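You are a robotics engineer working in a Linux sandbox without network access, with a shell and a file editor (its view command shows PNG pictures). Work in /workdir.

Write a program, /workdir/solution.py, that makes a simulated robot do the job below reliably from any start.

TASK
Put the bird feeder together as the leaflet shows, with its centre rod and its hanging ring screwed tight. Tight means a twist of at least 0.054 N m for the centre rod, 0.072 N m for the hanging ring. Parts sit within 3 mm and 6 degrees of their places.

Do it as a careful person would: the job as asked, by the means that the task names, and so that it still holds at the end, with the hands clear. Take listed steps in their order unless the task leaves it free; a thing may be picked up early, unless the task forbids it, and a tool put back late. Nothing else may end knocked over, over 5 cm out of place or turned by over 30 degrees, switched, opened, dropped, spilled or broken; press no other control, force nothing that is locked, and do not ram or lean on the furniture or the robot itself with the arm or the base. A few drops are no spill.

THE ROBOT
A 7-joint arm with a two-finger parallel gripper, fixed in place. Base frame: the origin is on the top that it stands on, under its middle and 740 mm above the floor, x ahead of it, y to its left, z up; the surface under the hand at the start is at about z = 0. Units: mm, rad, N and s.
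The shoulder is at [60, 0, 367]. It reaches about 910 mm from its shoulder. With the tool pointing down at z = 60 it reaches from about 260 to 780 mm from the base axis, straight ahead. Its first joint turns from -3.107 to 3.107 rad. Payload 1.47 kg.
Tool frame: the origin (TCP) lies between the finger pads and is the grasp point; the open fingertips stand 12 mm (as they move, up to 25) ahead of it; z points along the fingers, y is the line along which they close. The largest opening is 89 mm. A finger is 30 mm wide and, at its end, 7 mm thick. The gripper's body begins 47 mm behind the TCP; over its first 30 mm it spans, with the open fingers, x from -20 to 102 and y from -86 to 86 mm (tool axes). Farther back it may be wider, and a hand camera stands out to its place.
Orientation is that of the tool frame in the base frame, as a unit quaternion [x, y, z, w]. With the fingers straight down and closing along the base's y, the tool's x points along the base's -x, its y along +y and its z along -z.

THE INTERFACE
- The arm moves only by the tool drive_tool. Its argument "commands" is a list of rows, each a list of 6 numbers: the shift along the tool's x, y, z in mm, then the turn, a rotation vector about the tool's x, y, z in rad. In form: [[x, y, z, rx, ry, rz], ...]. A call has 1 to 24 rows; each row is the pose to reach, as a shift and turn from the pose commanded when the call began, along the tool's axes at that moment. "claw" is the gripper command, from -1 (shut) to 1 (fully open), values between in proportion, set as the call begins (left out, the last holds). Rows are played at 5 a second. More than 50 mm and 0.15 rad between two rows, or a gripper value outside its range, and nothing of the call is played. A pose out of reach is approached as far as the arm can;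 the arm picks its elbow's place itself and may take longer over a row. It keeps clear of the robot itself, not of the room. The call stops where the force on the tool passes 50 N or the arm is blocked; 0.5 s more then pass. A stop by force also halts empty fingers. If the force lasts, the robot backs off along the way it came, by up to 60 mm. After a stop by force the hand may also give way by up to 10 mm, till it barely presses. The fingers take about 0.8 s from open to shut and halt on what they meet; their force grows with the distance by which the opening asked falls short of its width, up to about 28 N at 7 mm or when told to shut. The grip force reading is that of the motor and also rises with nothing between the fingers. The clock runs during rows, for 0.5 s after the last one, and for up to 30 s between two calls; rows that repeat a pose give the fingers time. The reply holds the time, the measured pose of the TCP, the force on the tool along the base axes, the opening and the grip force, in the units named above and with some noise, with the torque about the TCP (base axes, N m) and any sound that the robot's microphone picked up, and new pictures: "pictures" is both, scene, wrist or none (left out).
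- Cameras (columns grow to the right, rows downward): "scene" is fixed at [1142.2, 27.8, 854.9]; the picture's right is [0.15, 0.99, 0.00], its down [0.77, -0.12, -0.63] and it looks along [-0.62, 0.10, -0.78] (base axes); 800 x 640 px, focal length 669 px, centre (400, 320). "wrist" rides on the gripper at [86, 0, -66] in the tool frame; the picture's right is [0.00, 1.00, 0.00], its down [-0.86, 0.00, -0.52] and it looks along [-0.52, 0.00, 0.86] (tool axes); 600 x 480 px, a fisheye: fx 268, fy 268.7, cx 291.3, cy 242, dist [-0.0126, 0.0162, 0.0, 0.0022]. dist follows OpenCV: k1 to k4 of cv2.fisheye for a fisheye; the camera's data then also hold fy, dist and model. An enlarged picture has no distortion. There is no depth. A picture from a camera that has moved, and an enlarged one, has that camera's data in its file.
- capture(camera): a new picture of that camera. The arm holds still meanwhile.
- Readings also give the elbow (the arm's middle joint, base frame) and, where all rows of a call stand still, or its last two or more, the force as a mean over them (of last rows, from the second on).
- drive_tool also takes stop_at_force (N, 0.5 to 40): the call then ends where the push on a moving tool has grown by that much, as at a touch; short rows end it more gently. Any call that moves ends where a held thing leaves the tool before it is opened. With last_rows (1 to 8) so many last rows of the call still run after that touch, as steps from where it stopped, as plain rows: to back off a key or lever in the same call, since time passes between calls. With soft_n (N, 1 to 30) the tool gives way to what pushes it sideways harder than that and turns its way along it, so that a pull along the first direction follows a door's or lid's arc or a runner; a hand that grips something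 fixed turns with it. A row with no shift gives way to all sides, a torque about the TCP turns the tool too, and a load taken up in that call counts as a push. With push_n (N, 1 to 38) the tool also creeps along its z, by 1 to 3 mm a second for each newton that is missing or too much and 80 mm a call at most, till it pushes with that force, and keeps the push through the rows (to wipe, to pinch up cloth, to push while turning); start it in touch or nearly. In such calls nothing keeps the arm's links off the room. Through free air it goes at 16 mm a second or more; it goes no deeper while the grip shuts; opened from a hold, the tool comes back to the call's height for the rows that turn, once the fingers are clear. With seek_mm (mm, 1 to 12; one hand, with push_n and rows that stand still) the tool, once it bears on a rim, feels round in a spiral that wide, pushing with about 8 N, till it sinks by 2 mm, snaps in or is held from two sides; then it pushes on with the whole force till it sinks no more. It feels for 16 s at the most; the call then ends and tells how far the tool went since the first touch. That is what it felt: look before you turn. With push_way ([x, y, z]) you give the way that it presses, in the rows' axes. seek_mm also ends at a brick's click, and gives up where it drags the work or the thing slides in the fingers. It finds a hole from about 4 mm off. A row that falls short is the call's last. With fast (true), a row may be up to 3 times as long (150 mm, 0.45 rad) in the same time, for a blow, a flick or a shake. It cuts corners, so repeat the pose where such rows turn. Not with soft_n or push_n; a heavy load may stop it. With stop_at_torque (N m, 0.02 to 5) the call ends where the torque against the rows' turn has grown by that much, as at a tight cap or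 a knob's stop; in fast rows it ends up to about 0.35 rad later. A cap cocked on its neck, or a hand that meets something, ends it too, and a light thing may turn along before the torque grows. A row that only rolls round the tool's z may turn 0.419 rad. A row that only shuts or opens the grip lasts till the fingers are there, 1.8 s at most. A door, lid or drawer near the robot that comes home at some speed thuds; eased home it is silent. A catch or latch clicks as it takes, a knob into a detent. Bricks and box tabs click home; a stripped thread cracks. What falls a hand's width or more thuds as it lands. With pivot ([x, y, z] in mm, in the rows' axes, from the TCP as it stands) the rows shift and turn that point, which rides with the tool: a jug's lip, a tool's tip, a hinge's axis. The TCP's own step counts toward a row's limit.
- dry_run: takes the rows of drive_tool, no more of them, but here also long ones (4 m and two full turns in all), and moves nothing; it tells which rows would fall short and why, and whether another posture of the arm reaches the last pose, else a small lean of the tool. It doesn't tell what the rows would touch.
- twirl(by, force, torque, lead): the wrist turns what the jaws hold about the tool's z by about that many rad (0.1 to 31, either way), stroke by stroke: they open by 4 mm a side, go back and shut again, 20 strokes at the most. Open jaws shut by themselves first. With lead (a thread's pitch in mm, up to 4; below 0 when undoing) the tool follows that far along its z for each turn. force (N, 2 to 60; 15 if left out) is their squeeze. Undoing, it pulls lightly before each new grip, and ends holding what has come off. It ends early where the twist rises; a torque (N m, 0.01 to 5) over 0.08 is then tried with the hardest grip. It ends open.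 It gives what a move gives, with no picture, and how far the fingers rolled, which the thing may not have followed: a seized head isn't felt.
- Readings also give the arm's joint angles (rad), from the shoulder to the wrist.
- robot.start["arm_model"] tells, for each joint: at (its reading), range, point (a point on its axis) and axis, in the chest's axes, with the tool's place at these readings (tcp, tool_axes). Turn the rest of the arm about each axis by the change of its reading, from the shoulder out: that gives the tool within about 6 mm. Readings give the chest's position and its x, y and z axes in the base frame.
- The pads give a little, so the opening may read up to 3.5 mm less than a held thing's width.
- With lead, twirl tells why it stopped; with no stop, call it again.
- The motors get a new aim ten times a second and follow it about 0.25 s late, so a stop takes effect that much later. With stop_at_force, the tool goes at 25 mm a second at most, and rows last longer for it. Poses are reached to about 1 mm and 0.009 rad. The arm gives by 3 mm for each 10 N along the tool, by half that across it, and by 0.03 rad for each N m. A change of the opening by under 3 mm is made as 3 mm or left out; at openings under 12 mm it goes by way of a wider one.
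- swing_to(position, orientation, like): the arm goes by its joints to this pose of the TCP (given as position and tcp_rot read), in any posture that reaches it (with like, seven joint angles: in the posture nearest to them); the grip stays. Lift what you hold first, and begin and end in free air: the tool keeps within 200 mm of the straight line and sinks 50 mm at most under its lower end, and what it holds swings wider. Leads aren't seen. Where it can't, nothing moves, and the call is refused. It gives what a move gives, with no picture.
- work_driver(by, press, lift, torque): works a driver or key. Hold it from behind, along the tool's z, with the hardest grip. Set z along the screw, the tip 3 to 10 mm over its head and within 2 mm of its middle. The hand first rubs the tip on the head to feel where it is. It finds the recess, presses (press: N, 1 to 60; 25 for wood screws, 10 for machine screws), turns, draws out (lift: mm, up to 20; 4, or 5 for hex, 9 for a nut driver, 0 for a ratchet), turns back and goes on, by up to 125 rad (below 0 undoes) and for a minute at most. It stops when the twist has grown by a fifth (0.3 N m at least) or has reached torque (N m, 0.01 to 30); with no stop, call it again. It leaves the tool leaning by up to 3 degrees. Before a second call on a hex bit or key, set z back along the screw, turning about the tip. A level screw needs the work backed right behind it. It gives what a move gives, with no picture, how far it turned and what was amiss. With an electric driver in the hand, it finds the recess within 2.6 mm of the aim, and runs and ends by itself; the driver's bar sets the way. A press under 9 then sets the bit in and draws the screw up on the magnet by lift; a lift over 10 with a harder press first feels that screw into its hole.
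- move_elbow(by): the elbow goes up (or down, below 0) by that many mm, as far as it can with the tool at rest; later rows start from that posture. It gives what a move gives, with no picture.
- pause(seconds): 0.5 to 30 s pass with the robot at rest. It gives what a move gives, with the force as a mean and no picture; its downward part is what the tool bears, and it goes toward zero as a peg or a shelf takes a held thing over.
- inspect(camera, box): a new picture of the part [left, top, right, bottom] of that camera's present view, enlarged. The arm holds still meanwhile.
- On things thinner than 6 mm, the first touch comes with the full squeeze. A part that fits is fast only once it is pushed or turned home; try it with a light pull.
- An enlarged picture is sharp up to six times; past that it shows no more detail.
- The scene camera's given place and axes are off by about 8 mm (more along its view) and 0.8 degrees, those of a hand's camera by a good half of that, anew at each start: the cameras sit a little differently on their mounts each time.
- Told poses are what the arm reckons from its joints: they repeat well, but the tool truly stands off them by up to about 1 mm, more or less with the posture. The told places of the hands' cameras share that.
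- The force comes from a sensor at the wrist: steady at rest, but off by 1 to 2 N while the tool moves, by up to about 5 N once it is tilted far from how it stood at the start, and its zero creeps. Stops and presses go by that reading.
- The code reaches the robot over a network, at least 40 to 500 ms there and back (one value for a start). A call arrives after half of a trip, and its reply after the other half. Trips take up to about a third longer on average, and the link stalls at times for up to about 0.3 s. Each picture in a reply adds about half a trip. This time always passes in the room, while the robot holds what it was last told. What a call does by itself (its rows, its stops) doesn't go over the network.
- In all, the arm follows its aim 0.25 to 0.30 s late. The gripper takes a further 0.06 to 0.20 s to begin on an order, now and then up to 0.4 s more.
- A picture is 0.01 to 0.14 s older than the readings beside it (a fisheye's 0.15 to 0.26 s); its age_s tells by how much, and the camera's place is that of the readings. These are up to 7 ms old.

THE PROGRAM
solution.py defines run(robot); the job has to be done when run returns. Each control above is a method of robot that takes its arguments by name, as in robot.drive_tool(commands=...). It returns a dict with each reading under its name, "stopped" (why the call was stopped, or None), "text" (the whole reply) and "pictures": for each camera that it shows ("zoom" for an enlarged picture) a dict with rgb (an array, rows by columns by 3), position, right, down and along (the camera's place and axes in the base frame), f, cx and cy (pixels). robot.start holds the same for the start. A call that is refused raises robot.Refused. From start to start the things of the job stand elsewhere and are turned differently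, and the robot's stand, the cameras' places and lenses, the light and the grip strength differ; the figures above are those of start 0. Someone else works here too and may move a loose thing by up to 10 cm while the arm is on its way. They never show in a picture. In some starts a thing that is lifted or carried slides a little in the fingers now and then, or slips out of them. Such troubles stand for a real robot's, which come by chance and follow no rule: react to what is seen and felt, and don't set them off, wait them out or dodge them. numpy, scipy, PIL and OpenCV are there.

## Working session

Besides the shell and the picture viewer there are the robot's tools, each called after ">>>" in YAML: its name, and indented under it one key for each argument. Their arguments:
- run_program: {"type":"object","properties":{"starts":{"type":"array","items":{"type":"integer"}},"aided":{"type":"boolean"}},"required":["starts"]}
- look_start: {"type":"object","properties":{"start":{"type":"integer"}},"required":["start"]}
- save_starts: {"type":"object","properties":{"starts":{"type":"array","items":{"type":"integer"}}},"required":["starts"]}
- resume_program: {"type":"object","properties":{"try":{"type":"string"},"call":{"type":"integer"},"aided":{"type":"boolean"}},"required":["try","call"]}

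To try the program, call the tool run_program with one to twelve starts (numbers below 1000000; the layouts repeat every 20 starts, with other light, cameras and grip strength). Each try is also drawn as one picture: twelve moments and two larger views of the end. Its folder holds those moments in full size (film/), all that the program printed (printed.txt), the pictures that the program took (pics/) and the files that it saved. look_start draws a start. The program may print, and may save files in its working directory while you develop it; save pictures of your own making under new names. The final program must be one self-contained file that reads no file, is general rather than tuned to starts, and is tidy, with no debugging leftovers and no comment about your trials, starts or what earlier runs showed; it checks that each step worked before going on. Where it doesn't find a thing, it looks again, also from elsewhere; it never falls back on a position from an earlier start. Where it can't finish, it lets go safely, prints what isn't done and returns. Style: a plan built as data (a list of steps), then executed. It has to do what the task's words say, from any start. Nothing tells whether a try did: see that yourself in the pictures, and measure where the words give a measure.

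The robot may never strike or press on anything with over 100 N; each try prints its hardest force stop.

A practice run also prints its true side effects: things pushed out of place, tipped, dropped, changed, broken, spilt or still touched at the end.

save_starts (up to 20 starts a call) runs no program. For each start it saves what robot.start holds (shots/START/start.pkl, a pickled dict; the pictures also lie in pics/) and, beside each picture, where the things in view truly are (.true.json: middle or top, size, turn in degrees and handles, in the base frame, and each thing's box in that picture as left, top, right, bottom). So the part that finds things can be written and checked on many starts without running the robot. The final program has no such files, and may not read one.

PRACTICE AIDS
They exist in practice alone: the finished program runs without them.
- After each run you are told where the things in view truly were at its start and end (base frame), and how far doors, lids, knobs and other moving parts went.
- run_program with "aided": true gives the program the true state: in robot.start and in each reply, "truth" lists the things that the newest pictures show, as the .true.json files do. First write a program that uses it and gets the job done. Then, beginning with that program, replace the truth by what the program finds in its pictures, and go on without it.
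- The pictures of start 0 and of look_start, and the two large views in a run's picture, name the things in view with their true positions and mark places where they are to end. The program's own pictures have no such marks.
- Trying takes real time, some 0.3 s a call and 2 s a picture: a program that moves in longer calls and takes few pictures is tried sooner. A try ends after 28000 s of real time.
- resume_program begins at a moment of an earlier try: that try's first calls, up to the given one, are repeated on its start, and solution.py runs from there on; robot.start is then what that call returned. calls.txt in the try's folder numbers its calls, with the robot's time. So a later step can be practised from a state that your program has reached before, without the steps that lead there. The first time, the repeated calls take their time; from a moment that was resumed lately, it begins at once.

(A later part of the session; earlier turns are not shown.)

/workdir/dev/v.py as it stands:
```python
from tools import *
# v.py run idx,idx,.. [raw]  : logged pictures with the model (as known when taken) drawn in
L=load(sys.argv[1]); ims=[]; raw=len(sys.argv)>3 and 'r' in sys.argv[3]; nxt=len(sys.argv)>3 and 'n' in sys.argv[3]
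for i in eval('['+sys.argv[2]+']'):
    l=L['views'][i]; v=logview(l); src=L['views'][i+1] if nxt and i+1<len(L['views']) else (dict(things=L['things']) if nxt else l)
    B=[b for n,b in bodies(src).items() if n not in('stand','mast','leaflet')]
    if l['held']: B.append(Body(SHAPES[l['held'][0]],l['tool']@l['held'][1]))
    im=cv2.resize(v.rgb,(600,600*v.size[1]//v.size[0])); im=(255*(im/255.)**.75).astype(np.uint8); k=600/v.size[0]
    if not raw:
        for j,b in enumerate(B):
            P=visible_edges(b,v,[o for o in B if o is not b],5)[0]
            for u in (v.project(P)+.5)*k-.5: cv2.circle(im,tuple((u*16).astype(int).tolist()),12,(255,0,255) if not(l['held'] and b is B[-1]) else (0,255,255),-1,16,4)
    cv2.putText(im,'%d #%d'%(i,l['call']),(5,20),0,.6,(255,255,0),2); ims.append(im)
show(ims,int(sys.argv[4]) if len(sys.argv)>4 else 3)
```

>>> run_program:
  starts: [0,1,4,5]

```text
start 0: the program ran to its end; ended at 1226 s after 558 calls; force stops 0; side effects: none; picture: runs/017_start0/film.png
truly, at the start (base frame, mm): feeder base middle [503.0, 42.0, 13.0], turned 139.0 degrees; seed cone middle [729.0, -30.0, 21.0], turned 133.0 degrees; grooved post middle [431.0, 255.0, 54.0], turned 135.0 degrees; clear pane middle [160.0, 221.0, 44.0], turned 135.0 degrees; perch middle [258.0, 124.0, 25.0], turned 135.0 degrees; grooved post middle [397.0, 289.0, 54.0], turned 135.0 degrees; clear pane middle [194.0, 255.0, 44.0], turned 135.0 degrees; perch middle [291.0, 157.0, 25.0], turned 135.0 degrees; grooved post middle [363.0, 323.0, 54.0], turned 135.0 degrees; clear pane middle [227.0, 288.0, 44.0], turned 135.0 degrees; perch middle [325.0, 190.0, 25.0], turned 135.0 degrees; grooved post middle [329.0, 356.0, 54.0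], turned 135.0 degrees; clear pane middle [260.0, 321.0, 44.0], turned 135.0 degrees; perch middle [358.0, 224.0, 25.0], turned 135.0 degrees; top frame middle [815.0, -130.0, 16.0], turned 133.0 degrees; copper roof middle [640.0, -154.0, 24.0], turned 133.0 degrees
truly, at the end (base frame, mm): feeder base middle [502.0, 41.0, 13.0], turned 138.0 degrees; grooved post middle [559.0, 44.0, 58.0], turned 138.0 degrees; clear pane middle [532.0, 15.0, 66.0], turned -132.0 degrees; perch middle [565.0, -14.0, 29.0], turned 48.0 degrees; grooved post middle [499.0, 98.0, 58.0], turned 138.0 degrees; perch middle [447.0, -21.0, 29.0], turned -42.0 degrees; perch middle [440.0, 97.0, 29.0], turned -132.0 degrees; grooved post middle [506.0, -15.0, 58.0], turned 48.0 degrees; clear pane middle [529.0, 71.0, 66.0], turned -41.0 degrees; perch middle [558.0, 103.0, 29.0], turned 138.0 degrees; copper roof middle [503.0, 41.0, 136.0], turned 153.0 degrees; rain washer middle [502.0, 41.0, 159.0], turned -143.0 degrees; hanging ring middle [503.0, 41.0, 185.0], turned 74.0 degrees; feeder leaflet middle [348.0, -225.0, 133.0], turned 143.0 degrees; roof tray middle [711.0, -143.0, 6.0], turned 133.0 degrees; pane tray middle [291.0, 253.0, 15.0], turned 135.0 degrees
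== survey call 27 real 89
== rod 1 call 100 real 290
== cone call 124 real 370
== post 1 call 143 real 424
== post 2 call 161 real 477
== post 3 call 181 real 533
== post 4 call 200 real 590
== pane 1 call 224 real 681
== pane 2 call 246 real 780
== pane 3 call 268 real 886
== pane 4 call 291 real 997
== perch 1 call 318 real 1081
== perch 2 call 343 real 1161
== perch 3 call 369 real 1255
== perch 4 call 397 real 1352
== frame call 418 real 1441
== roof call 440 real 1515
washer: the fingers did not close on the part
== washer call 474 real 1625
== ring call 558 real 2164
calls 558 pictures 111 real 2164 s cpu 198 s

start 1: the program ran to its end; ended at 714 s after 370 calls; force stops 0; side effects: none; picture: runs/017_start1/film.png
truly, at the start (base frame, mm): feeder base middle [578.0, 41.0, 13.0], turned 134.0 degrees; seed cone middle [786.0, -44.0, 21.0], turned 135.0 degrees; grooved post middle [502.0, 255.0, 54.0], turned 135.0 degrees; clear pane middle [231.0, 221.0, 44.0], turned 135.0 degrees; perch middle [329.0, 124.0, 25.0], turned 135.0 degrees; grooved post middle [468.0, 288.0, 54.0], turned 135.0 degrees; clear pane middle [264.0, 255.0, 44.0], turned 135.0 degrees; perch middle [362.0, 157.0, 25.0], turned 135.0 degrees; grooved post middle [405.0, 294.0, 18.0], turned 135.0 degrees; clear pane middle [298.0, 288.0, 44.0], turned 135.0 degrees; perch middle [452.0, 364.0, 14.0], turned -58.0 degrees; grooved post middle [400.0, 356.0, 54.0], turned 135.0 degrees; clear pane middle [331.0, 321.0, 44.0], turned 135.0 degrees; perch middle [429.0, 223.0, 25.0], turned 135.0 degrees; top frame middle [876.0, -141.0, 16.0], turned 135.0 degrees; copper roof middle [701.0, -171.0, 24.0], turned 135.0 degrees
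truly, at the end (base frame, mm): feeder base middle [576.0, 41.0, 13.0], turned 128.0 degrees; seed cone middle [575.0, 41.0, 25.0], turned 80.0 degrees; grooved post middle [582.0, 97.0, 58.0], turned 128.0 degrees; clear pane middle [231.0, 221.0, 44.0], turned 135.0 degrees; perch middle [329.0, 124.0, 25.0], turned 135.0 degrees; grooved post middle [519.0, 48.0, 58.0], turned 128.0 degrees; clear pane middle [264.0, 255.0, 44.0], turned 135.0 degrees; perch middle [362.0, 157.0, 25.0], turned 135.0 degrees; grooved post middle [405.0, 294.0, 18.0], turned 135.0 degrees; clear pane middle [298.0, 288.0, 44.0], turned 135.0 degrees; perch middle [452.0, 364.0, 14.0], turned -58.0 degrees; grooved post middle [569.0, -15.0, 58.0], turned 128.0 degrees; clear pane middle [331.0, 321.0, 44.0], turned 135.0 degrees; perch middle [429.0, 223.0, 25.0], turned 135.0 degrees; top frame middle [876.0, -141.0, 16.0], turned 135.0 degrees; copper roof middle [701.0, -171.0, 24.0], turned 135.0 degrees
== survey call 27 real 137
== rod 1 call 105 real 317
== cone call 129 real 393
== post 1 call 148 real 440
== post 2 call 167 real 486
post 3: no grip is in reach
== post 3 call 200 real 604
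post 4: no grip is in reach
post 4: no grip is in reach
post 4: no grip is in reach
post 4: no grip is in reach
post 4: no grip is in reach
post 4: no grip is in reach
post 4: no grip is in reach
post 4: no grip is in reach
post 4: no grip is in reach
post 4: no grip is in reach
post 4: no grip is in reach
post 4: no grip is in reach
post 4: no grip is in reach
post 4: no grip is in reach
post 4: no grip is in reach
post 4: no grip is in reach
post 4: no grip is in reach
post 4: no grip is in reach
post 4: no grip is in reach
post 4: no grip is in reach
post 4: no grip is in reach
post 4: no grip is in reach
post 4: no grip is in reach
post 4: no grip is in reach
Traceback (most recent call last):
  File "solution.py", line 1958, in run
    (dev_main if 'dev_main' in globals() else _run)(_Robot(robot))
    ~~~~~~~~~~~~~~~~~~~~~~~~~~~~~~~~~~~~~~~~~~~~~~~^^^^^^^^^^^^^^^
  File "solution.py", line 1982, in dev_main
    job.fit(step); _save(job, step.name)
    ~~~~~~~^^^^^^
  File "solution.py", line 1889, in fit
    raise Trouble(f"the {name} could not be fitted")
<run_path>.Trouble: the post 4 could not be fitted
calls 370 pictures 93 real 996 s cpu 221 s

start 4: the program ran to its end; ended at 1137 s after 534 calls; force stops 0; side effects: none; picture: runs/017_start4/film.png
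truly, at the start (base frame, mm): feeder base middle [550.0, 34.0, 13.0], turned 132.0 degrees; seed cone middle [716.0, -44.0, 21.0], turned 135.0 degrees; grooved post middle [431.0, 255.0, 54.0], turned 135.0 degrees; clear pane middle [160.0, 221.0, 44.0], turned 135.0 degrees; perch middle [258.0, 124.0, 25.0], turned 135.0 degrees; grooved post middle [397.0, 289.0, 54.0], turned 135.0 degrees; clear pane middle [194.0, 255.0, 44.0], turned 135.0 degrees; perch middle [291.0, 157.0, 25.0], turned 135.0 degrees; grooved post middle [363.0, 323.0, 54.0], turned 135.0 degrees; clear pane middle [227.0, 288.0, 44.0], turned 135.0 degrees; perch middle [237.0, 69.0, 21.0], turned -39.0 degrees; grooved post middle [329.0, 356.0, 54.0], turned 135.0 degrees; clear pane middle [260.0, 321.0, 44.0], turned 135.0 degrees; perch middle [358.0, 224.0, 25.0], turned 135.0 degrees; top frame middle [805.0, -141.0, 16.0], turned 135.0 degrees; copper roof middle [631.0, -171.0, 24.0], turned 135.0 degrees
truly, at the end (base frame, mm): feeder base middle [551.0, 34.0, 13.0], turned 131.0 degrees; grooved post middle [554.0, 90.0, 58.0], turned 131.0 degrees; clear pane middle [580.0, 60.0, 66.0], turned 132.0 degrees; perch middle [613.0, 89.0, 29.0], turned 131.0 degrees; grooved post middle [494.0, 37.0, 58.0], turned 131.0 degrees; perch middle [606.0, -28.0, 29.0], turned 42.0 degrees; perch middle [489.0, -21.0, 29.0], turned 131.0 degrees; clear pane middle [524.0, 64.0, 66.0], turned 42.0 degrees; perch middle [496.0, 96.0, 29.0], turned -138.0 degrees; copper roof middle [551.0, 34.0, 136.0], turned 142.0 degrees; rain washer middle [551.0, 34.0, 159.0], turned 114.0 degrees; hanging ring middle [551.0, 34.0, 185.0], turned 79.0 degrees; feeder leaflet middle [353.0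, -211.0, 133.0], turned 141.0 degrees; roof tray middle [701.0, -157.0, 6.0], turned 135.0 degrees; pane tray middle [291.0, 253.0, 15.0], turned 135.0 degrees
== survey call 26 real 116
== rod 1 call 97 real 311
== cone call 122 real 391
== post 1 call 140 real 438
== post 2 call 158 real 490
== post 3 call 177 real 545
== post 4 call 198 real 606
== pane 1 call 220 real 690
== pane 2 call 242 real 780
== pane 3 call 265 real 888
== pane 4 call 287 real 996
== perch 1 call 310 real 1066
== perch 2 call 334 real 1143
== perch 3 call 362 real 1226
== perch 4 call 382 real 1295
== frame call 404 real 1375
== roof call 427 real 1445
== washer call 446 real 1514
== ring call 534 real 2076
calls 534 pictures 108 real 2076 s cpu 205 s

start 5: the program ran to its end; ended at 461 s after 197 calls; force stops 0; side effects: none; picture: runs/017_start5/film.png
truly, at the start (base frame, mm): feeder base middle [426.0, 63.0, 13.0], turned 38.0 degrees; seed cone middle [382.0, -157.0, 21.0], turned 46.0 degrees; grooved post middle [679.0, 134.0, 54.0], turned 45.0 degrees; clear pane middle [646.0, 405.0, 44.0], turned 45.0 degrees; perch middle [569.0, 434.0, 5.0], turned -124.0 degrees; grooved post middle [713.0, 168.0, 54.0], turned 45.0 degrees; clear pane middle [679.0, 372.0, 44.0], turned 45.0 degrees; perch middle [581.0, 274.0, 25.0], turned 45.0 degrees; grooved post middle [747.0, 202.0, 54.0], turned 45.0 degrees; clear pane middle [712.0, 339.0, 44.0], turned 45.0 degrees; perch middle [614.0, 241.0, 25.0], turned 45.0 degrees; grooved post middle [781.0, 236.0, 54.0], turned 45.0 degrees; clear pane middle [745.0, 305.0, 44.0], turned 45.0 degrees; perch middle [648.0, 208.0, 25.0], turned 45.0 degrees; top frame middle [287.0, -249.0, 16.0], turned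 46.0 degrees; copper roof middle [254.0, -75.0, 24.0], turned 46.0 degrees
truly, at the end (base frame, mm): feeder base middle [424.0, 62.0, 13.0], turned 34.0 degrees; seed cone middle [425.0, 61.0, 25.0], turned 76.0 degrees; grooved post middle [435.0, 117.0, 58.0], turned 34.0 degrees; clear pane middle [646.0, 405.0, 44.0], turned 45.0 degrees; perch middle [569.0, 434.0, 5.0], turned -124.0 degrees; grooved post middle [369.0, 72.0, 58.0], turned 35.0 degrees; clear pane middle [679.0, 372.0, 44.0], turned 45.0 degrees; perch middle [581.0, 274.0, 25.0], turned 45.0 degrees; grooved post middle [414.0, 6.0, 58.0], turned 34.0 degrees; clear pane middle [712.0, 339.0, 44.0], turned 45.0 degrees; perch middle [614.0, 241.0, 25.0], turned 45.0 degrees; grooved post middle [480.0, 51.0, 58.0], turned 124.0 degrees; clear pane middle [745.0, 305.0, 44.0], turned 45.0 degrees; perch middle [648.0, 208.0, 25.0], turned 45.0 degrees; top frame middle [287.0, -249.0, 16.0], turned 46.0 degrees; copper roof middle [254.0, -75.0, 24.0], turned 46.0 degrees
== survey call 26 real 113
== rod 1 call 97 real 322
== cone call 121 real 406
== post 1 call 140 real 461
== post 2 call 159 real 518
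== post 3 call 178 real 577
== post 4 call 197 real 636
pane 1: no grip is in reach
pane 1: no grip is in reach
pane 1: no grip is in reach
pane 1: no grip is in reach
pane 1: no grip is in reach
pane 1: no grip is in reach
pane 1: no grip is in reach
pane 1: no grip is in reach
pane 1: no grip is in reach
pane 1: no grip is in reach
pane 1: no grip is in reach
pane 1: no grip is in reach
pane 1: no grip is in reach
pane 1: no grip is in reach
pane 1: no grip is in reach
pane 1: no grip is in reach
pane 1: no grip is in reach
pane 1: no grip is in reach
pane 1: no grip is in reach
pane 1: no grip is in reach
pane 1: no grip is in reach
pane 1: no grip is in reach
pane 1: no grip is in reach
pane 1: no grip is in reach
Traceback (most recent call last):
  File "solution.py", line 1958, in run
    (dev_main if 'dev_main' in globals() else _run)(_Robot(robot))
    ~~~~~~~~~~~~~~~~~~~~~~~~~~~~~~~~~~~~~~~~~~~~~~~^^^^^^^^^^^^^^^
  File "solution.py", line 1982, in dev_main
    job.fit(step); _save(job, step.name)
    ~~~~~~~^^^^^^
  File "solution.py", line 1889, in fit
    raise Trouble(f"the {name} could not be fitted")
<run_path>.Trouble: the pane 1 could not be fitted
calls 197 pictures 44 real 655 s cpu 101 s
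```

View /workdir/runs/017_start0/film.png

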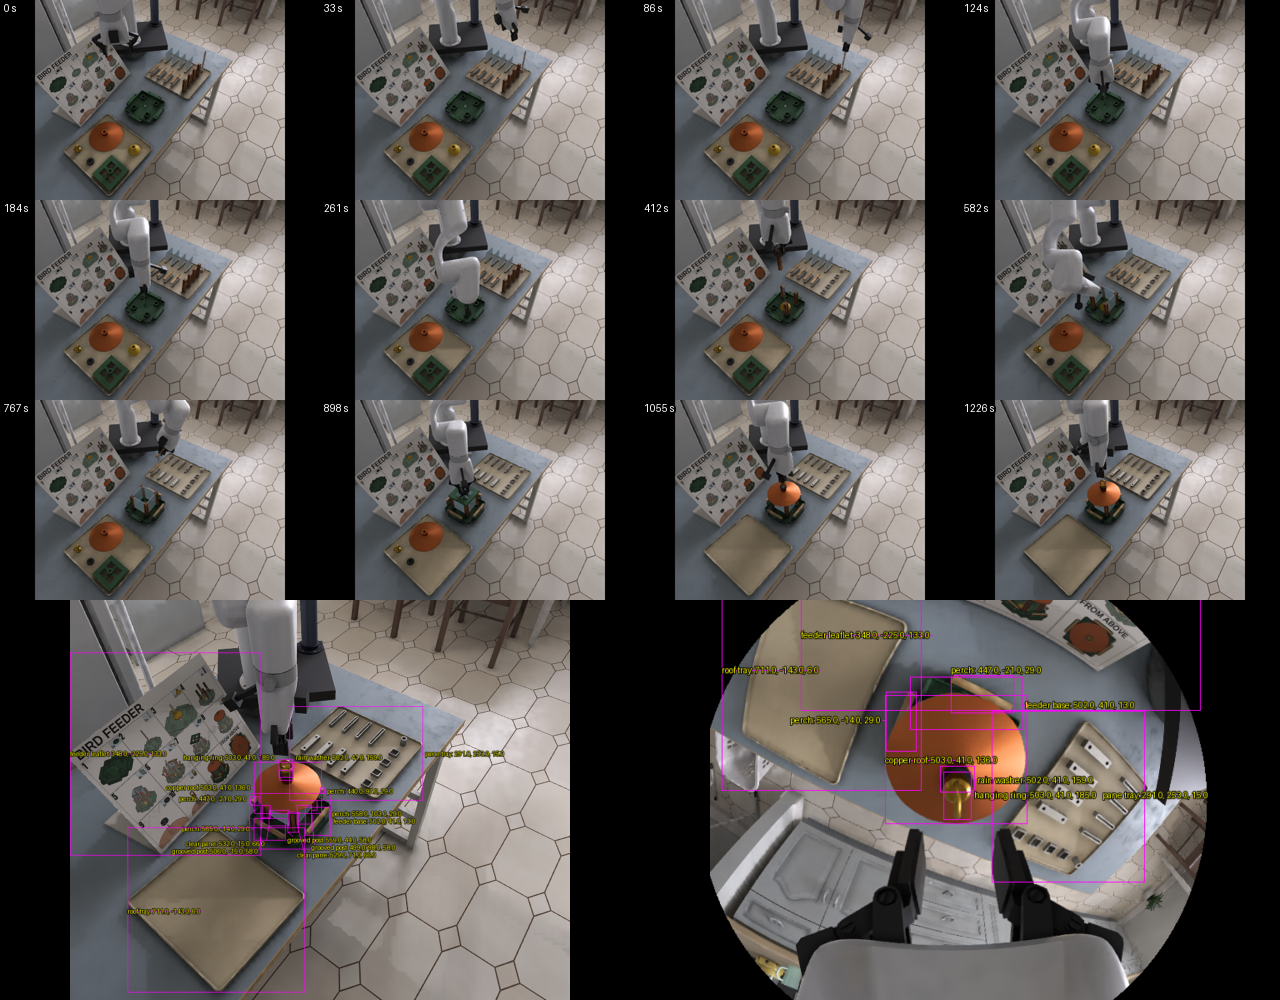

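```bash
cd /workdir; rm -rf src_v1; cp -r src src_v2; cut -c1-130 runs/017_start0/dbg.log | head -150
```

```text
#15 p5 calibrated [0.88 0.9  0.94 0.94] [502.72  41.71   0.08 -40.9    0.  ]
#21 p7 relocate rack 0.77 [430.86 254.61   0.25 135.1    0.05]
#21 p7 survey rack [430.86 254.61   0.   135.1    0.  ] lost []
#27 p9 relocate tray 1.00 [ 712.67 -142.53    0.63  132.93    0.07]
#27 p9 survey tray [ 712.67 -142.53    0.    132.93    0.  ] lost ['ring', 'washer', 'roof', 'frame', 'cone']
#27 p9 spot ring 0.64 [ 696.   -272.92    4.    129.71    0.  ]
#27 p9 spot washer 0.86 [ 756.01 -217.3     4.     -5.43    0.  ]
#27 p9 spot roof 0.80 [ 639.94 -154.25    4.     -0.81    0.  ]
#27 p9 spot frame 0.94 [ 815.45 -130.1     4.     42.95    0.  ]
#27 p9 spot cone 0.88 [729.32 -30.1    4.    -5.58   0.  ]
#27 p9 !! == survey call 27 real 89
#27 p9 plan rod 1 final grip 0 [293.8  391.21 151.85  60.1 ]
#31 p10 confirm rod 1 0.98 [-0.13  0.38 -0.03  0.  ]
#34 p10 gap 9.4 [ 0.1  0.  -0.1]
#40 p11 load 0.93 [ 0.63 -0.37 -0.12] [0.01 0.   0.14]
#41 p12 follow base 0.92 [-0.1   0.33  0.2   0.03]
#43 p12 lower [ 0.38 -0.78  0.15] [-0.4 -0.3  0.3]
#44 p12 start thread 15 [-0.3 -1.5 -0.1] [-0.04 -0.02 -0.01] None
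#49 p14 follow base 0.92 [ 0.34 -0.39  0.3   0.07]
#49 p14 above rod 1 0.56 [ 0.15  0.35 -0.3 ] 0.56 1.2
#54 p16 follow base 0.92 [-0.37 -0.07  0.01 -0.05]
#54 p16 above rod 1 0.53 [-0.09 -0.27 -0.11] 0.53 1.3
#57 p16 gap 10.1 [-0.1 -0.4  0. ]
#58 p16 stroke [ 0.11 -0.08  1.05] [-1.3 -0.6  2.8] 0.0 
#61 p16 gap 10.1 [0.  0.  0.2]
#62 p16 stroke [ 0.11  0.22 -0.02] [0.  0.1 0.2] 0.0 
#65 p16 gap 10.1 [ 0.5 -0.1  0. ]
#66 p16 stroke [ 0.11 -0.28  0.18] [-0.3  0.3  0.2] -0.01 
#69 p16 gap 10.1 [-0.6 -0.1  0.2]
#70 p16 stroke [0.01 0.12 0.58] [ 0.  -0.5  0.2] 0.0 
#73 p16 gap 10.1 [0.  0.  0.2]
#74 p16 stroke [0.01 0.02 0.38] [-0.1  0.1  0.1] 0.0 
#77 p16 gap 10.1 [-0.1 -0.2  0.1]
#78 p16 stroke [-0.19  0.22  0.48] [0.5 2.4 0. ] -0.01 
#81 p16 gap 10.1 [ 0.2 -0.1 -0.1]
#82 p16 stroke [-0.39 -1.48  0.38] [-0.7 -2.7  0.7] 0.01 
#85 p16 gap 10.1 [-2.1 -0.2 -0.1]
#86 p16 stroke [-0.09 -0.68 -0.12] [-1.5 -1.3  0.1] -0.06 
#89 p16 gap 10.1 [-1.4 -0.4  0.1]
#90 p16 stroke [-0.39 -0.28  0.85] [-1.  -0.4  0.2] 0.0 STOP
#95 p16 twists [ 70.  90. 110.  80. 120.]
#95 p16 tight with 0.0 mm left
#100 p18 follow base 0.94 [-0.5   0.14  0.1  -1.04]
#100 p18 above rod 1 0.60 [ 0.09  0.3  -0.11] 0.62 1.3
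#100 p18 !! == rod 1 call 100 real 290
#100 p18 plan cone final grip 8 [728.43 -39.24  52.31 -95.58]
#104 p19 confirm cone 0.98 [-0.1  -0.41  0.1   0.  ]
#107 p19 gap 18.9 [-0.5  0.   0.5]
#112 p20 load 0.93 [-0.07  0.32 -0.06] [ 0.02  0.03 -0.25]
#113 p21 follow base 0.89 [-0.57  0.15 -0.74 -0.09]
#119 p21 lower [ 0.71 -0.23  0.44] [-0.7  1.   0. ]
#124 p23 follow base 0.88 [ 0.54 -0.31 -0.02  0.  ]
#124 p23 above cone 0.97 [ 0.35  0.21 -0.14] 0.79 -0.2
#124 p23 !! == cone call 124 real 370
#124 p23 plan post 1 final grip 0 [430.86 254.61 108.99  45.1 ]
#127 p24 confirm post 1 0.97 [ 0.35  0.13  0.   -0.39]
#130 p24 gap 16.1 [-0.2  0.2  0.5]
#135 p25 load 0.95 [-0.95  0.81 -0.31] [ 0.1   0.04 -0.09]
#136 p26 follow base 0.92 [ 0.01 -0.24 -0.04  0.04]
#138 p26 lower [-0.27 -0.1  -0.85] [-0.5 -0.2  0.6]
#143 p28 follow base 0.93 [-0.32 -0.15  0.22  0.13]
#143 p28 above post 1 0.97 [0.42 0.95 0.59] 0.96 1.7
#143 p28 !! == post 1 call 143 real 424
#143 p28 plan post 2 final grip 0 [396.86 288.5  108.99  45.1 ]
#146 p29 confirm post 2 0.96 [ 0.73  0.55  0.04 -0.79]
#149 p29 gap 16.1 [0.1 0.3 0.3]
#153 p30 load 0.95 [-1.1   0.82 -0.21] [ 0.06 -0.15 -0.09]
#154 p31 follow base 0.92 [ 0.54  0.37 -0.05  0.02]
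#156 p31 lower [-0.01 -0.16 -0.83] [-0.3  0.   0.8]
#161 p33 follow base 0.92 [-0.07  0.08 -0.16  0.02]
#161 p33 above post 2 0.98 [0.32 0.89 0.58] 0.97 1.7
#161 p33 !! == post 2 call 161 real 477
#161 p33 plan post 3 final grip 0 [362.86 322.38 108.99  45.1 ]
#164 p34 confirm post 3 0.94 [ 0.55  0.35  0.   -0.01]
#167 p34 gap 16.1 [-0.2  0.   0.6]
#173 p35 load 0.95 [-0.58  0.69 -0.01] [ 0.49  0.46 -0.01]
#174 p36 follow base 0.94 [-0.23  0.02 -0.14 -0.08]
#176 p36 lower [ 0.29 -0.01 -0.65] [-0.6  0.2  1. ]
#181 p38 follow base 0.93 [0.28 0.08 0.1  0.15]
#181 p38 above post 3 0.89 [0.18 0.8  0.51] 0.90 1.7
#181 p38 !! == post 3 call 181 real 533
#181 p38 plan post 4 final grip 0 [328.86 356.27 108.99  45.1 ]
#184 p39 confirm post 4 0.98 [ 0.2   0.21 -0.02 -0.16]
#187 p39 gap 16.1 [0.2 0.  0.3]
#192 p40 load 0.94 [ 0.02 -0.46 -0.24] [ 0.34  0.72 -0.16]
#193 p41 follow base 0.95 [-0.15 -0.12  0.24 -0.19]
#195 p41 lower [0.08 0.05 0.33] [-0.2  0.1  0.5]
#200 p43 follow base 0.93 [-0.02  0.05  0.05 -0.02]
#200 p43 above post 4 0.92 [ 0.67 -0.15 -0.04] 0.91 1.7
#200 p43 !! == post 4 call 200 real 590
#200 p43 plan pane 1 final grip 3 [254.4  326.57  91.97 135.1 ]
#205 p44 confirm pane 1 0.98 [ 1.6  -1.23  0.01 -0.07]
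#208 p44 gap 2.8 [-0.2  0.   0.1]
#214 p45 load 0.91 [ 0.45 -0.35 -0.21] [ 0.18 -0.04 -0.13]
#215 p46 follow base 0.88 [ 0.03 -0.22 -0.18  0.  ]
#219 p46 lower [-0.42  0.65  0.28] [-1.5  1.   0.7]
#224 p48 follow base 0.91 [-0.01 -0.06 -0.32  0.07]
#224 p48 above pane 1 0.48 [ 0.24 -0.22 -0.69] 0.47 2.2
#224 p48 !! == pane 1 call 224 real 681
#224 p48 plan pane 2 final grip 3 [221.22 293.28  91.97 135.1 ]
#228 p49 confirm pane 2 0.99 [ 1.66 -1.38  0.01 -0.18]
#231 p49 gap 2.8 [-0.3  0.1  0.1]
#236 p50 load 0.89 [ 0.46 -0.38 -0.04] [ 0.07  0.01 -0.41]
#237 p51 follow base 0.83 [-0.44  0.36 -0.59  0.06]
#241 p51 lower [-0.29 -0.68  0.62] [-1.   0.1 -0.1]
#246 p53 follow base 0.69 [ 0.48 -0.28 -0.46 -0.02]
#246 p53 above pane 2 0.48 [-0.14  0.37 -0.37] 0.49 2.3
#246 p53 !! == pane 2 call 246 real 780
#246 p53 plan pane 3 final grip 3 [188.04 259.99  91.97 135.1 ]
#249 p54 confirm pane 3 0.99 [ 1.42 -0.71  0.01 -0.1 ]
#252 p54 gap 2.8 [-0.3 -0.3  0.2]
#258 p55 load 0.92 [ 0.07 -0.33 -0.12] [ 0.22  0.06 -0.22]
#259 p56 follow base 0.75 [ 0.03  0.39 -0.21 -0.18]
#263 p56 lower [-0.41  0.53  0.4 ] [-1.1  0.3  0.5]
#268 p58 follow base 0.79 [ 0.06 -0.28  0.21  0.12]
#268 p58 above pane 3 0.50 [ 0.19 -0.25 -0.65] 0.55 1.8
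#268 p58 !! == pane 3 call 268 real 886
#268 p58 plan pane 4 final grip 3 [166.45 215.16  91.97 -44.9 ]
#273 p59 confirm pane 4 0.91 [-1.24  1.09 -0.03 -0.07]
#276 p59 gap 2.8 [-0.6  0.1  0.1]
#281 p60 load 0.90 [-0.41  0.02 -0.1 ] [0.38 0.25 0.  ]
#282 p61 follow base 0.69 [0.2  0.5  0.07 0.04]
#286 p61 lower [-0.74 -0.98  0.45] [-1.7 -1.7  0.8]
#291 p63 follow base 0.62 [-0.27 -0.09  0.19 -0.03]
#291 p63 above pane 4 0.48 [-0.05  0.25 -0.49] 0.52 1.8
#291 p63 !! == pane 4 call 291 real 997
#291 p63 plan perch 1 final grip 4 [361.81 227.69  55.9  -44.9 ]
#296 p64 confirm perch 1 0.97 [-0.56  0.17 -0.09 -0.04]
#299 p64 gap 11.5 [ 0.  -0.2  0.3]
#304 p65 load 0.93 [-0.09  0.03 -0.32] [ 0.1  -0.59 -0.16]
#305 p66 follow base 0.71 [ 0.27 -0.91 -0.2   0.16]
#307 p66 lower [-0.22  0.25 13.27] [-0.7 -0.5  0.2]
#309 p66 lower [-0.53  0.15 13.38] [-1.1 -0.5  0.7]
#311 p66 lower [ 0.18 -0.23 13.78] [-0.5 -0.5  0.4]
#313 p66 lower [-0.44  0.08  0.26] [-0.4 -0.3  0.8]
#318 p68 follow base 0.78 [-0.08  0.49 -0.1  -0.06]
#318 p68 above perch 1 0.97 [ 0.8  -0.1   0.22] 0.97 0.9
#318 p68 !! == perch 1 call 318 real 1081
#318 p68 plan perch 2 final grip 4 [328.63 194.4   55.9  -44.9 ]
#321 p69 confirm perch 2 0.99 [-0.44  0.19 -0.1   0.03]
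#324 p69 gap 11.9 [-0.1 -0.1  0.4]
#329 p70 load 0.90 [ 0.04  0.02 -0.38] [-0.45 -0.54 -0.29]
#330 p71 follow base 0.65 [ 0.26  0.1  -0.56  0.02]
#332 p71 lower [ 0.05  0.16 13.83] [-0.3 -1.1  1. ]
#334 p71 lower [ 0.42 -0.07 13.54] [ 0.1 -0.8  0.7]
#336 p71 lower [ 0.31 -0.01 13.54] [ 0.2 -0.9  1.1]
#338 p71 lower [-0.21 -0.89  0.15] [ 0.9 -1.4  1.2]
#343 p73 follow base 0.68 [-0.15  0.04 -0.18 -0.08]
#343 p73 above perch 2 0.93 [-0.54  0.24  0.3 ] 0.94 1.1
#343 p73 !! == perch 2 call 343 real 1161
```

```bash
cd /workdir; cut -c1-110 runs/017_start0/dbg.log | tail -n +151 | grep -v "==\| gap 5" ; echo; grep -h "lower\|twists\|tight\|STOP\|spot\|survey" runs/017_start4/dbg.log | cut -c1-90 | awk '{printf "%s | ", $0; if (NR%2==0) print ""}'
```

```text
#343 p73 plan perch 3 final grip 3 [295.45 161.11  55.9  135.1 ]
#346 p74 confirm perch 3 0.99 [ 0.03  0.06 -0.07 -0.04]
#349 p74 gap 11.5 [-0.2 -0.5  0.6]
#355 p75 load 0.96 [-0.22  0.03 -0.44] [ 0.71 -0.44 -0.22]
#356 p76 follow base 0.68 [-0.14 -0.4   0.35  0.11]
#358 p76 lower [-0.28 -0.28 12.6 ] [-0.4 -1.   1. ]
#360 p76 lower [-0.46 -0.13 12.59] [-0.2 -0.8  0.8]
#362 p76 lower [ 0.43  0.26 13.09] [-0.1 -0.3  1.5]
#364 p76 lower [ 0.15  1.16 -0.69] [0.7 0.  1.8]
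#369 p78 follow base 0.71 [0.09 0.29 0.4  0.01]
#369 p78 above perch 3 0.97 [ 0.12 -0.52 -0.  ] 0.97 0.7
#369 p78 plan perch 4 final grip 5 [263.42 128.98  55.21 135.1 ]
#374 p79 confirm perch 4 0.99 [ 0.13 -0.25 -0.13  0.06]
#377 p79 gap 11.5 [-0.3 -0.6  0.3]
#383 p80 load 0.91 [-0.16  0.34 -0.31] [ 0.43 -0.32 -0.03]
#384 p81 follow base 0.68 [-0.11  0.38  0.23 -0.09]
#386 p81 lower [ 0.64  0.54 13.35] [-0.3 -1.   1.2]
#388 p81 lower [-0.33 -0.72 11.99] [-0.3 -0.8  0.6]
#390 p81 lower [ 0.11 -0.39 12.85] [-0.4 -1.   0.6]
#392 p81 lower [-0.36 -0.66 -0.85] [-0.7 -1.   1.4]
#397 p83 follow base 0.73 [-0.05 -0.59  0.4   0.1 ]
#397 p83 above perch 4 0.95 [ 0.3   0.19 -0.23] 0.90 0.9
#397 p83 plan frame final grip 34 [ 820.22 -130.27   44.78   -2.05]
#401 p84 confirm frame 1.00 [ 0.18 -0.27  0.4   0.  ]
#404 p84 gap 22.0 [ 0.2 -1.1  1.4]
#408 p85 load 0.97 [ 0.53 -0.4  -0.03] [-0.06 -0.02  0.06]
#409 p86 follow base 0.91 [-0.48  0.82 -0.26 -0.14]
#413 p86 lower [ 0.27 -0.16  1.08] [ 0.6 -1.4  1.6]
#418 p88 follow base 0.92 [ 0.22 -0.05  0.54  0.09]
#418 p88 above frame 0.96 [-0.14  0.31  0.26] 0.94 0.4
#418 p88 plan roof final grip 0 [ 639.94 -154.25   54.87  -15.81]
#423 p89 confirm roof 0.86 [ 0.04  0.06  0.2  -0.09]
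#426 p89 gap 25.2 [ 0.3 -0.6  0.8]
#431 p90 load 0.88 [ 0.47 -0.35 -0.06] [ 0.22 -0.    0.25]
#432 p91 follow base 0.87 [ 0.61 -0.62  0.16  0.  ]
#435 p91 lower [ 0.68 -0.25  0.39] [ 0.1 -1.1  1.3]
#440 p93 follow base 0.91 [-0.47  0.63  0.1  -0.01]
#440 p93 above roof 0.84 [ 0.25 -0.26  0.39] 0.83 0.5
#440 p93 plan washer final grip 1 [ 761.97 -219.52   33.05  -20.43]
#444 p94 confirm washer 0.97 [-0.5   0.24 -0.02  0.  ]
#447 p94 gap 25.5 [ 0.1 -1.   1.5]
#450 p94 !! washer: the fingers did not close on the part
#450 p94 plan washer final grip 1 [ 761.84 -217.66   33.03   -5.42]
#453 p95 confirm washer 0.94 [ 0.14 -0.28 -0.01  0.01]
#456 p95 gap 27.3 [ 0.2 -0.8  1.5]
#460 p96 load 0.86 [-5.48 12.46 -0.29] [-0.39 -0.44 21.95]
#461 p97 follow base 0.84 [ 0.22 -0.57  0.72  0.36]
#461 p97 replan (True, 'base')
#466 p98 load 0.79 [ 0.31  0.63 -0.06] [-0.09 -0.16  1.61]
#467 p99 follow base 0.80 [ 0.18  0.02  0.64 -0.1 ]
#469 p99 lower [-0.04 -0.58 -4.15] [-0.5 -1.4  1.1]
#474 p101 follow base 0.78 [-0.09 -0.26  0.88 -0.06]
#474 p101 above washer 0.91 [-0.29 -0.24 -0.32] 0.92 0.3
#474 p101 plan ring final grip 0 [ 696.   -272.92   47.65  -50.29]
#478 p102 confirm ring 0.98 [-0.65  0.16  0.09  3.04]
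#485 p103 load 0.72 [ 0.72 -0.41 -0.01] [-0.33 -0.07  0.41]
#486 p104 follow base 0.80 [-0.3   0.19  0.21 -0.07]
#488 p104 lower [ 0.5   0.02 -0.71] [ 0.  -1.2  1. ]
#489 p104 start thread 15 [ 0.6 -1.1  0.7] [ 0.13  0.05 -0.01] None
#494 p106 follow base 0.80 [ 0.29 -0.12  0.37 -0.27]
#494 p106 above ring 0.98 [-0.27 -0.28  0.38] 0.98 1.2
#498 p108 follow base 0.82 [0.03 0.05 0.83 0.13]
#498 p108 above ring 0.94 [ 0.47  0.54 -0.03] 0.94 0.8
#502 p108 stroke [ 0.12 -0.16  0.6 ] [ 0.  -1.2  0.7] -0.01 
#506 p108 stroke [ 0.02 -0.36  0.2 ] [-0.2 -0.9  0.8] 0.0 
#510 p108 stroke [0.02 0.24 0.1 ] [ 0.  -0.7  0.7] -0.02 
#514 p108 stroke [0.52 0.14 0.9 ] [-1.  -0.9  3.5] 0.02 
#518 p108 stroke [0.22 0.04 0.8 ] [-1.  -0.6  3.4] 0.0 
#522 p108 stroke [0.12 0.24 0.4 ] [-0.2 -0.6  1.1] -0.02 
#526 p108 stroke [-0.18  0.14  0.1 ] [-0.2 -0.9  0.7] -0.01 
#530 p108 stroke [0.12 0.24 1.  ] [-1.2 -1.1  3.1] 0.01 
#534 p108 stroke [ 0.32 -0.06  0.4 ] [-1.4 -1.4  2.9] -0.01 
#538 p108 stroke [-0.08  0.34  0.  ] [-0.2 -0.7  0.6] -0.02 
#542 p108 stroke [-0.08  0.24  0.  ] [-0.1 -0.6  0.6] -0.01 
#546 p108 stroke [-0.08  0.14  1.2 ] [-0.5 -0.4  1.2] -0.09 STOP
#553 p108 twists [ 60.  60.  90. 110. 120. 130. 150.]
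#553 p108 tight with 1.39 mm left
#558 p110 follow base 0.79 [ 0.39 -0.56  0.25 -0.19]
#558 p110 above ring 0.99 [-0.02  0.02  1.16] 0.99 2.0
#558 p110 !! calls 558 pictures 111 real 2164 s cpu 198 s

#20 p7 survey rack [431.13 253.42   0.   134.85   0.  ] lost ['perch 2'] | #20 p7 spot perch 2 0.73 [236.31  68.45   0.   141.07   0.  ] | 
#26 p9 survey tray [ 699.36 -156.94    0.    134.93    0.  ] lost ['ring', 'washer', 'roof | #26 p9 spot ring 0.62 [ 690.68 -287.71    4.    126.16    0.  ] | 
#26 p9 spot washer 0.86 [ 827.8  -255.29    0.     10.87    0.  ] | #26 p9 spot roof 0.84 [ 630.71 -171.11    4.      4.17    0.  ] | 
#26 p9 spot frame 0.94 [ 805.25 -140.97    4.     44.96    0.  ] | #26 p9 spot cone 0.90 [715.44 -43.92   4.    17.22   0.  ] | 
#26 p9 !! == survey call 26 real 116 | #42 p12 lower [-0.33  0.6   0.69] [-0.3  0.   0.6] | 
#85 p16 stroke [0.3  0.1  0.47] [0.3 0.3 0.3] -0.09 STOP | #92 p16 twists [ 80. 100.  80.  60.  60.  70. 110.] | 
#92 p16 tight with 0.0 mm left | #117 p21 lower [1.02 0.3  0.69] [0.  0.  0.4] | 
#135 p26 lower [ 0.25 -0.28 -0.82] [-0.1  0.4  0.7] | #153 p31 lower [-0.27 -0.31 -1.77] [0.1 0.4 0.8] | 
#172 p36 lower [-0.73 -0.79 -1.7 ] [0.2 0.1 1. ] | #193 p41 lower [-0.24 -0.3  -1.17] [0.5 0.1 0.9] | 
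#215 p46 lower [-0.41 -0.8   0.39] [0.1 0.4 0.8] | #237 p51 lower [0.25 0.49 1.17] [-0.1  0.1  1.1] | 
#260 p56 lower [-0.41 -0.81  0.77] [-0.6 -0.4  1.2] | #282 p61 lower [ 0.67 -0.16  0.44] [0.2 0.  1.5] | 
#303 p66 lower [-0.23  0.68 13.21] [0.2 0.2 0.8] | #305 p66 lower [0.24 0.11 0.29] [-0.2  0.   1.2] | 
#325 p71 lower [ 0.36 -0.14 13.39] [-0.1  0.6  0.8] | #327 p71 lower [ 0.12  0.02 12.99] [-0.8  0.6  1.4] | 
#329 p71 lower [ 0.11  0.13 -0.1 ] [0.1 0.4 1.3] | #351 p76 lower [ 0.52 -0.08 13.34] [-0.2  0.2  0.9] | 
#353 p76 lower [-0.54 -0.55 12.36] [-0.1  0.   0.5] | #355 p76 lower [ 0.31 -0.35 13.04] [-0.3  0.3  0.8] | 
#357 p76 lower [-0.12 -0.17 -0.17] [-0.1  0.1  1.2] | #377 p81 lower [ 0.25  0.39 -0.18] [0.  0.3 1.4] | 
#399 p86 lower [ 0.86 -0.44  0.87] [-0.5  0.2  1.1] | #422 p91 lower [0.44 0.42 0.  ] [-0.5  0.3  1.2] | 
#441 p96 lower [ 0.15 -0.44 -1.93] [-0.3 -0.2  0.8] | #460 p101 lower [ 0.34 -0.19  1.2 ] [-0.6  0.2  1. ] | 
#522 p105 stroke [-0.12  0.49  1.03] [-0.2  2.   1.1] -0.08 STOP | #529 p105 twists [ 40.  60. 110. 110. 120. 140. 150.] | 
#529 p105 tight with 1.38 mm left | 
```

```bash
cd /workdir; grep -h "spot\|study\|survey\|reloc\|calib" runs/017_start1/dbg.log | cut -c1-120 | head -16;  grep -h "spot\|study\|survey\|reloc\|calib" runs/017_start5/dbg.log | cut -c1-120 | head; cd dev; python3 v.py 017_start0 "94,95,96,98" r 4
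```

```text
#14 p5 calibrated [0.89 0.85 0.92 0.87] [578.02  40.87   0.    44.08   0.  ]
#20 p7 relocate rack 0.76 [502.03 254.86   0.24 135.11   0.06]
#20 p7 survey rack [502.03 254.86   0.   135.11   0.  ] lost ['perch 2', 'post 3']
#20 p7 spot perch 2 0.66 [469.56 375.08  16.93 -60.01 104.54]
#20 p7 spot post 3 0.41 [378.28 259.14  47.04 144.46 110.12]
#27 p9 relocate tray 1.00 [ 772.19 -154.82    0.17  135.17    0.09]
#27 p9 survey tray [ 772.19 -154.82    0.    135.17    0.  ] lost ['ring', 'washer', 'roof', 'frame', 'cone']
#27 p9 spot ring 0.70 [ 762.11 -288.      4.    133.64    0.  ]
#27 p9 spot washer 0.88 [ 819.88 -229.65    4.      6.89    0.  ]
#27 p9 spot roof 0.84 [ 701.72 -171.14    4.     12.85    0.  ]
#27 p9 spot frame 0.93 [ 876.11 -140.15    4.     45.17    0.  ]
#27 p9 spot cone 0.90 [786.21 -43.72   4.     0.64   0.  ]
#27 p9 !! == survey call 27 real 137
#173 p37 spot post 3 0.65 [438.31 334.72  12.41 -43.21  89.04]
#180 p39 study post 3 0.68 [445.39 327.69  14.43 -48.    85.94] [ 3.72 -3.39  4.72]
#209 p46 study post 4 0.72 [442.77 328.16  13.95 -47.19  89.74] [-1.83 -0.59 -3.79]
#14 p5 calibrated [0.9  0.87 0.9  0.9 ] [425.72  63.67   0.3   37.95   0.  ]
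#20 p7 relocate rack 0.81 [677.69 135.76   0.7   44.89   0.04]
#20 p7 survey rack [677.69 135.76   0.    44.89   0.  ] lost ['perch 4']
#20 p7 spot perch 4 0.66 [551.93 446.87   1.89  55.79  80.14]
#26 p9 relocate tray 0.88 [ 270.39 -146.76   -0.44   46.05    0.05]
#26 p9 survey tray [ 270.39 -146.76    0.     46.05    0.  ] lost ['ring', 'washer', 'roof', 'frame', 'cone']
#26 p9 spot ring 0.74 [ 138.4  -136.39    4.     45.02    0.  ]
#26 p9 spot washer 0.82 [ 197.84 -193.69    4.      1.16    0.  ]
#26 p9 spot roof 0.83 [254.63 -74.43   4.    15.71   0.  ]
#26 p9 spot frame 0.87 [ 288.08 -248.66    4.     46.03    0.  ]
```

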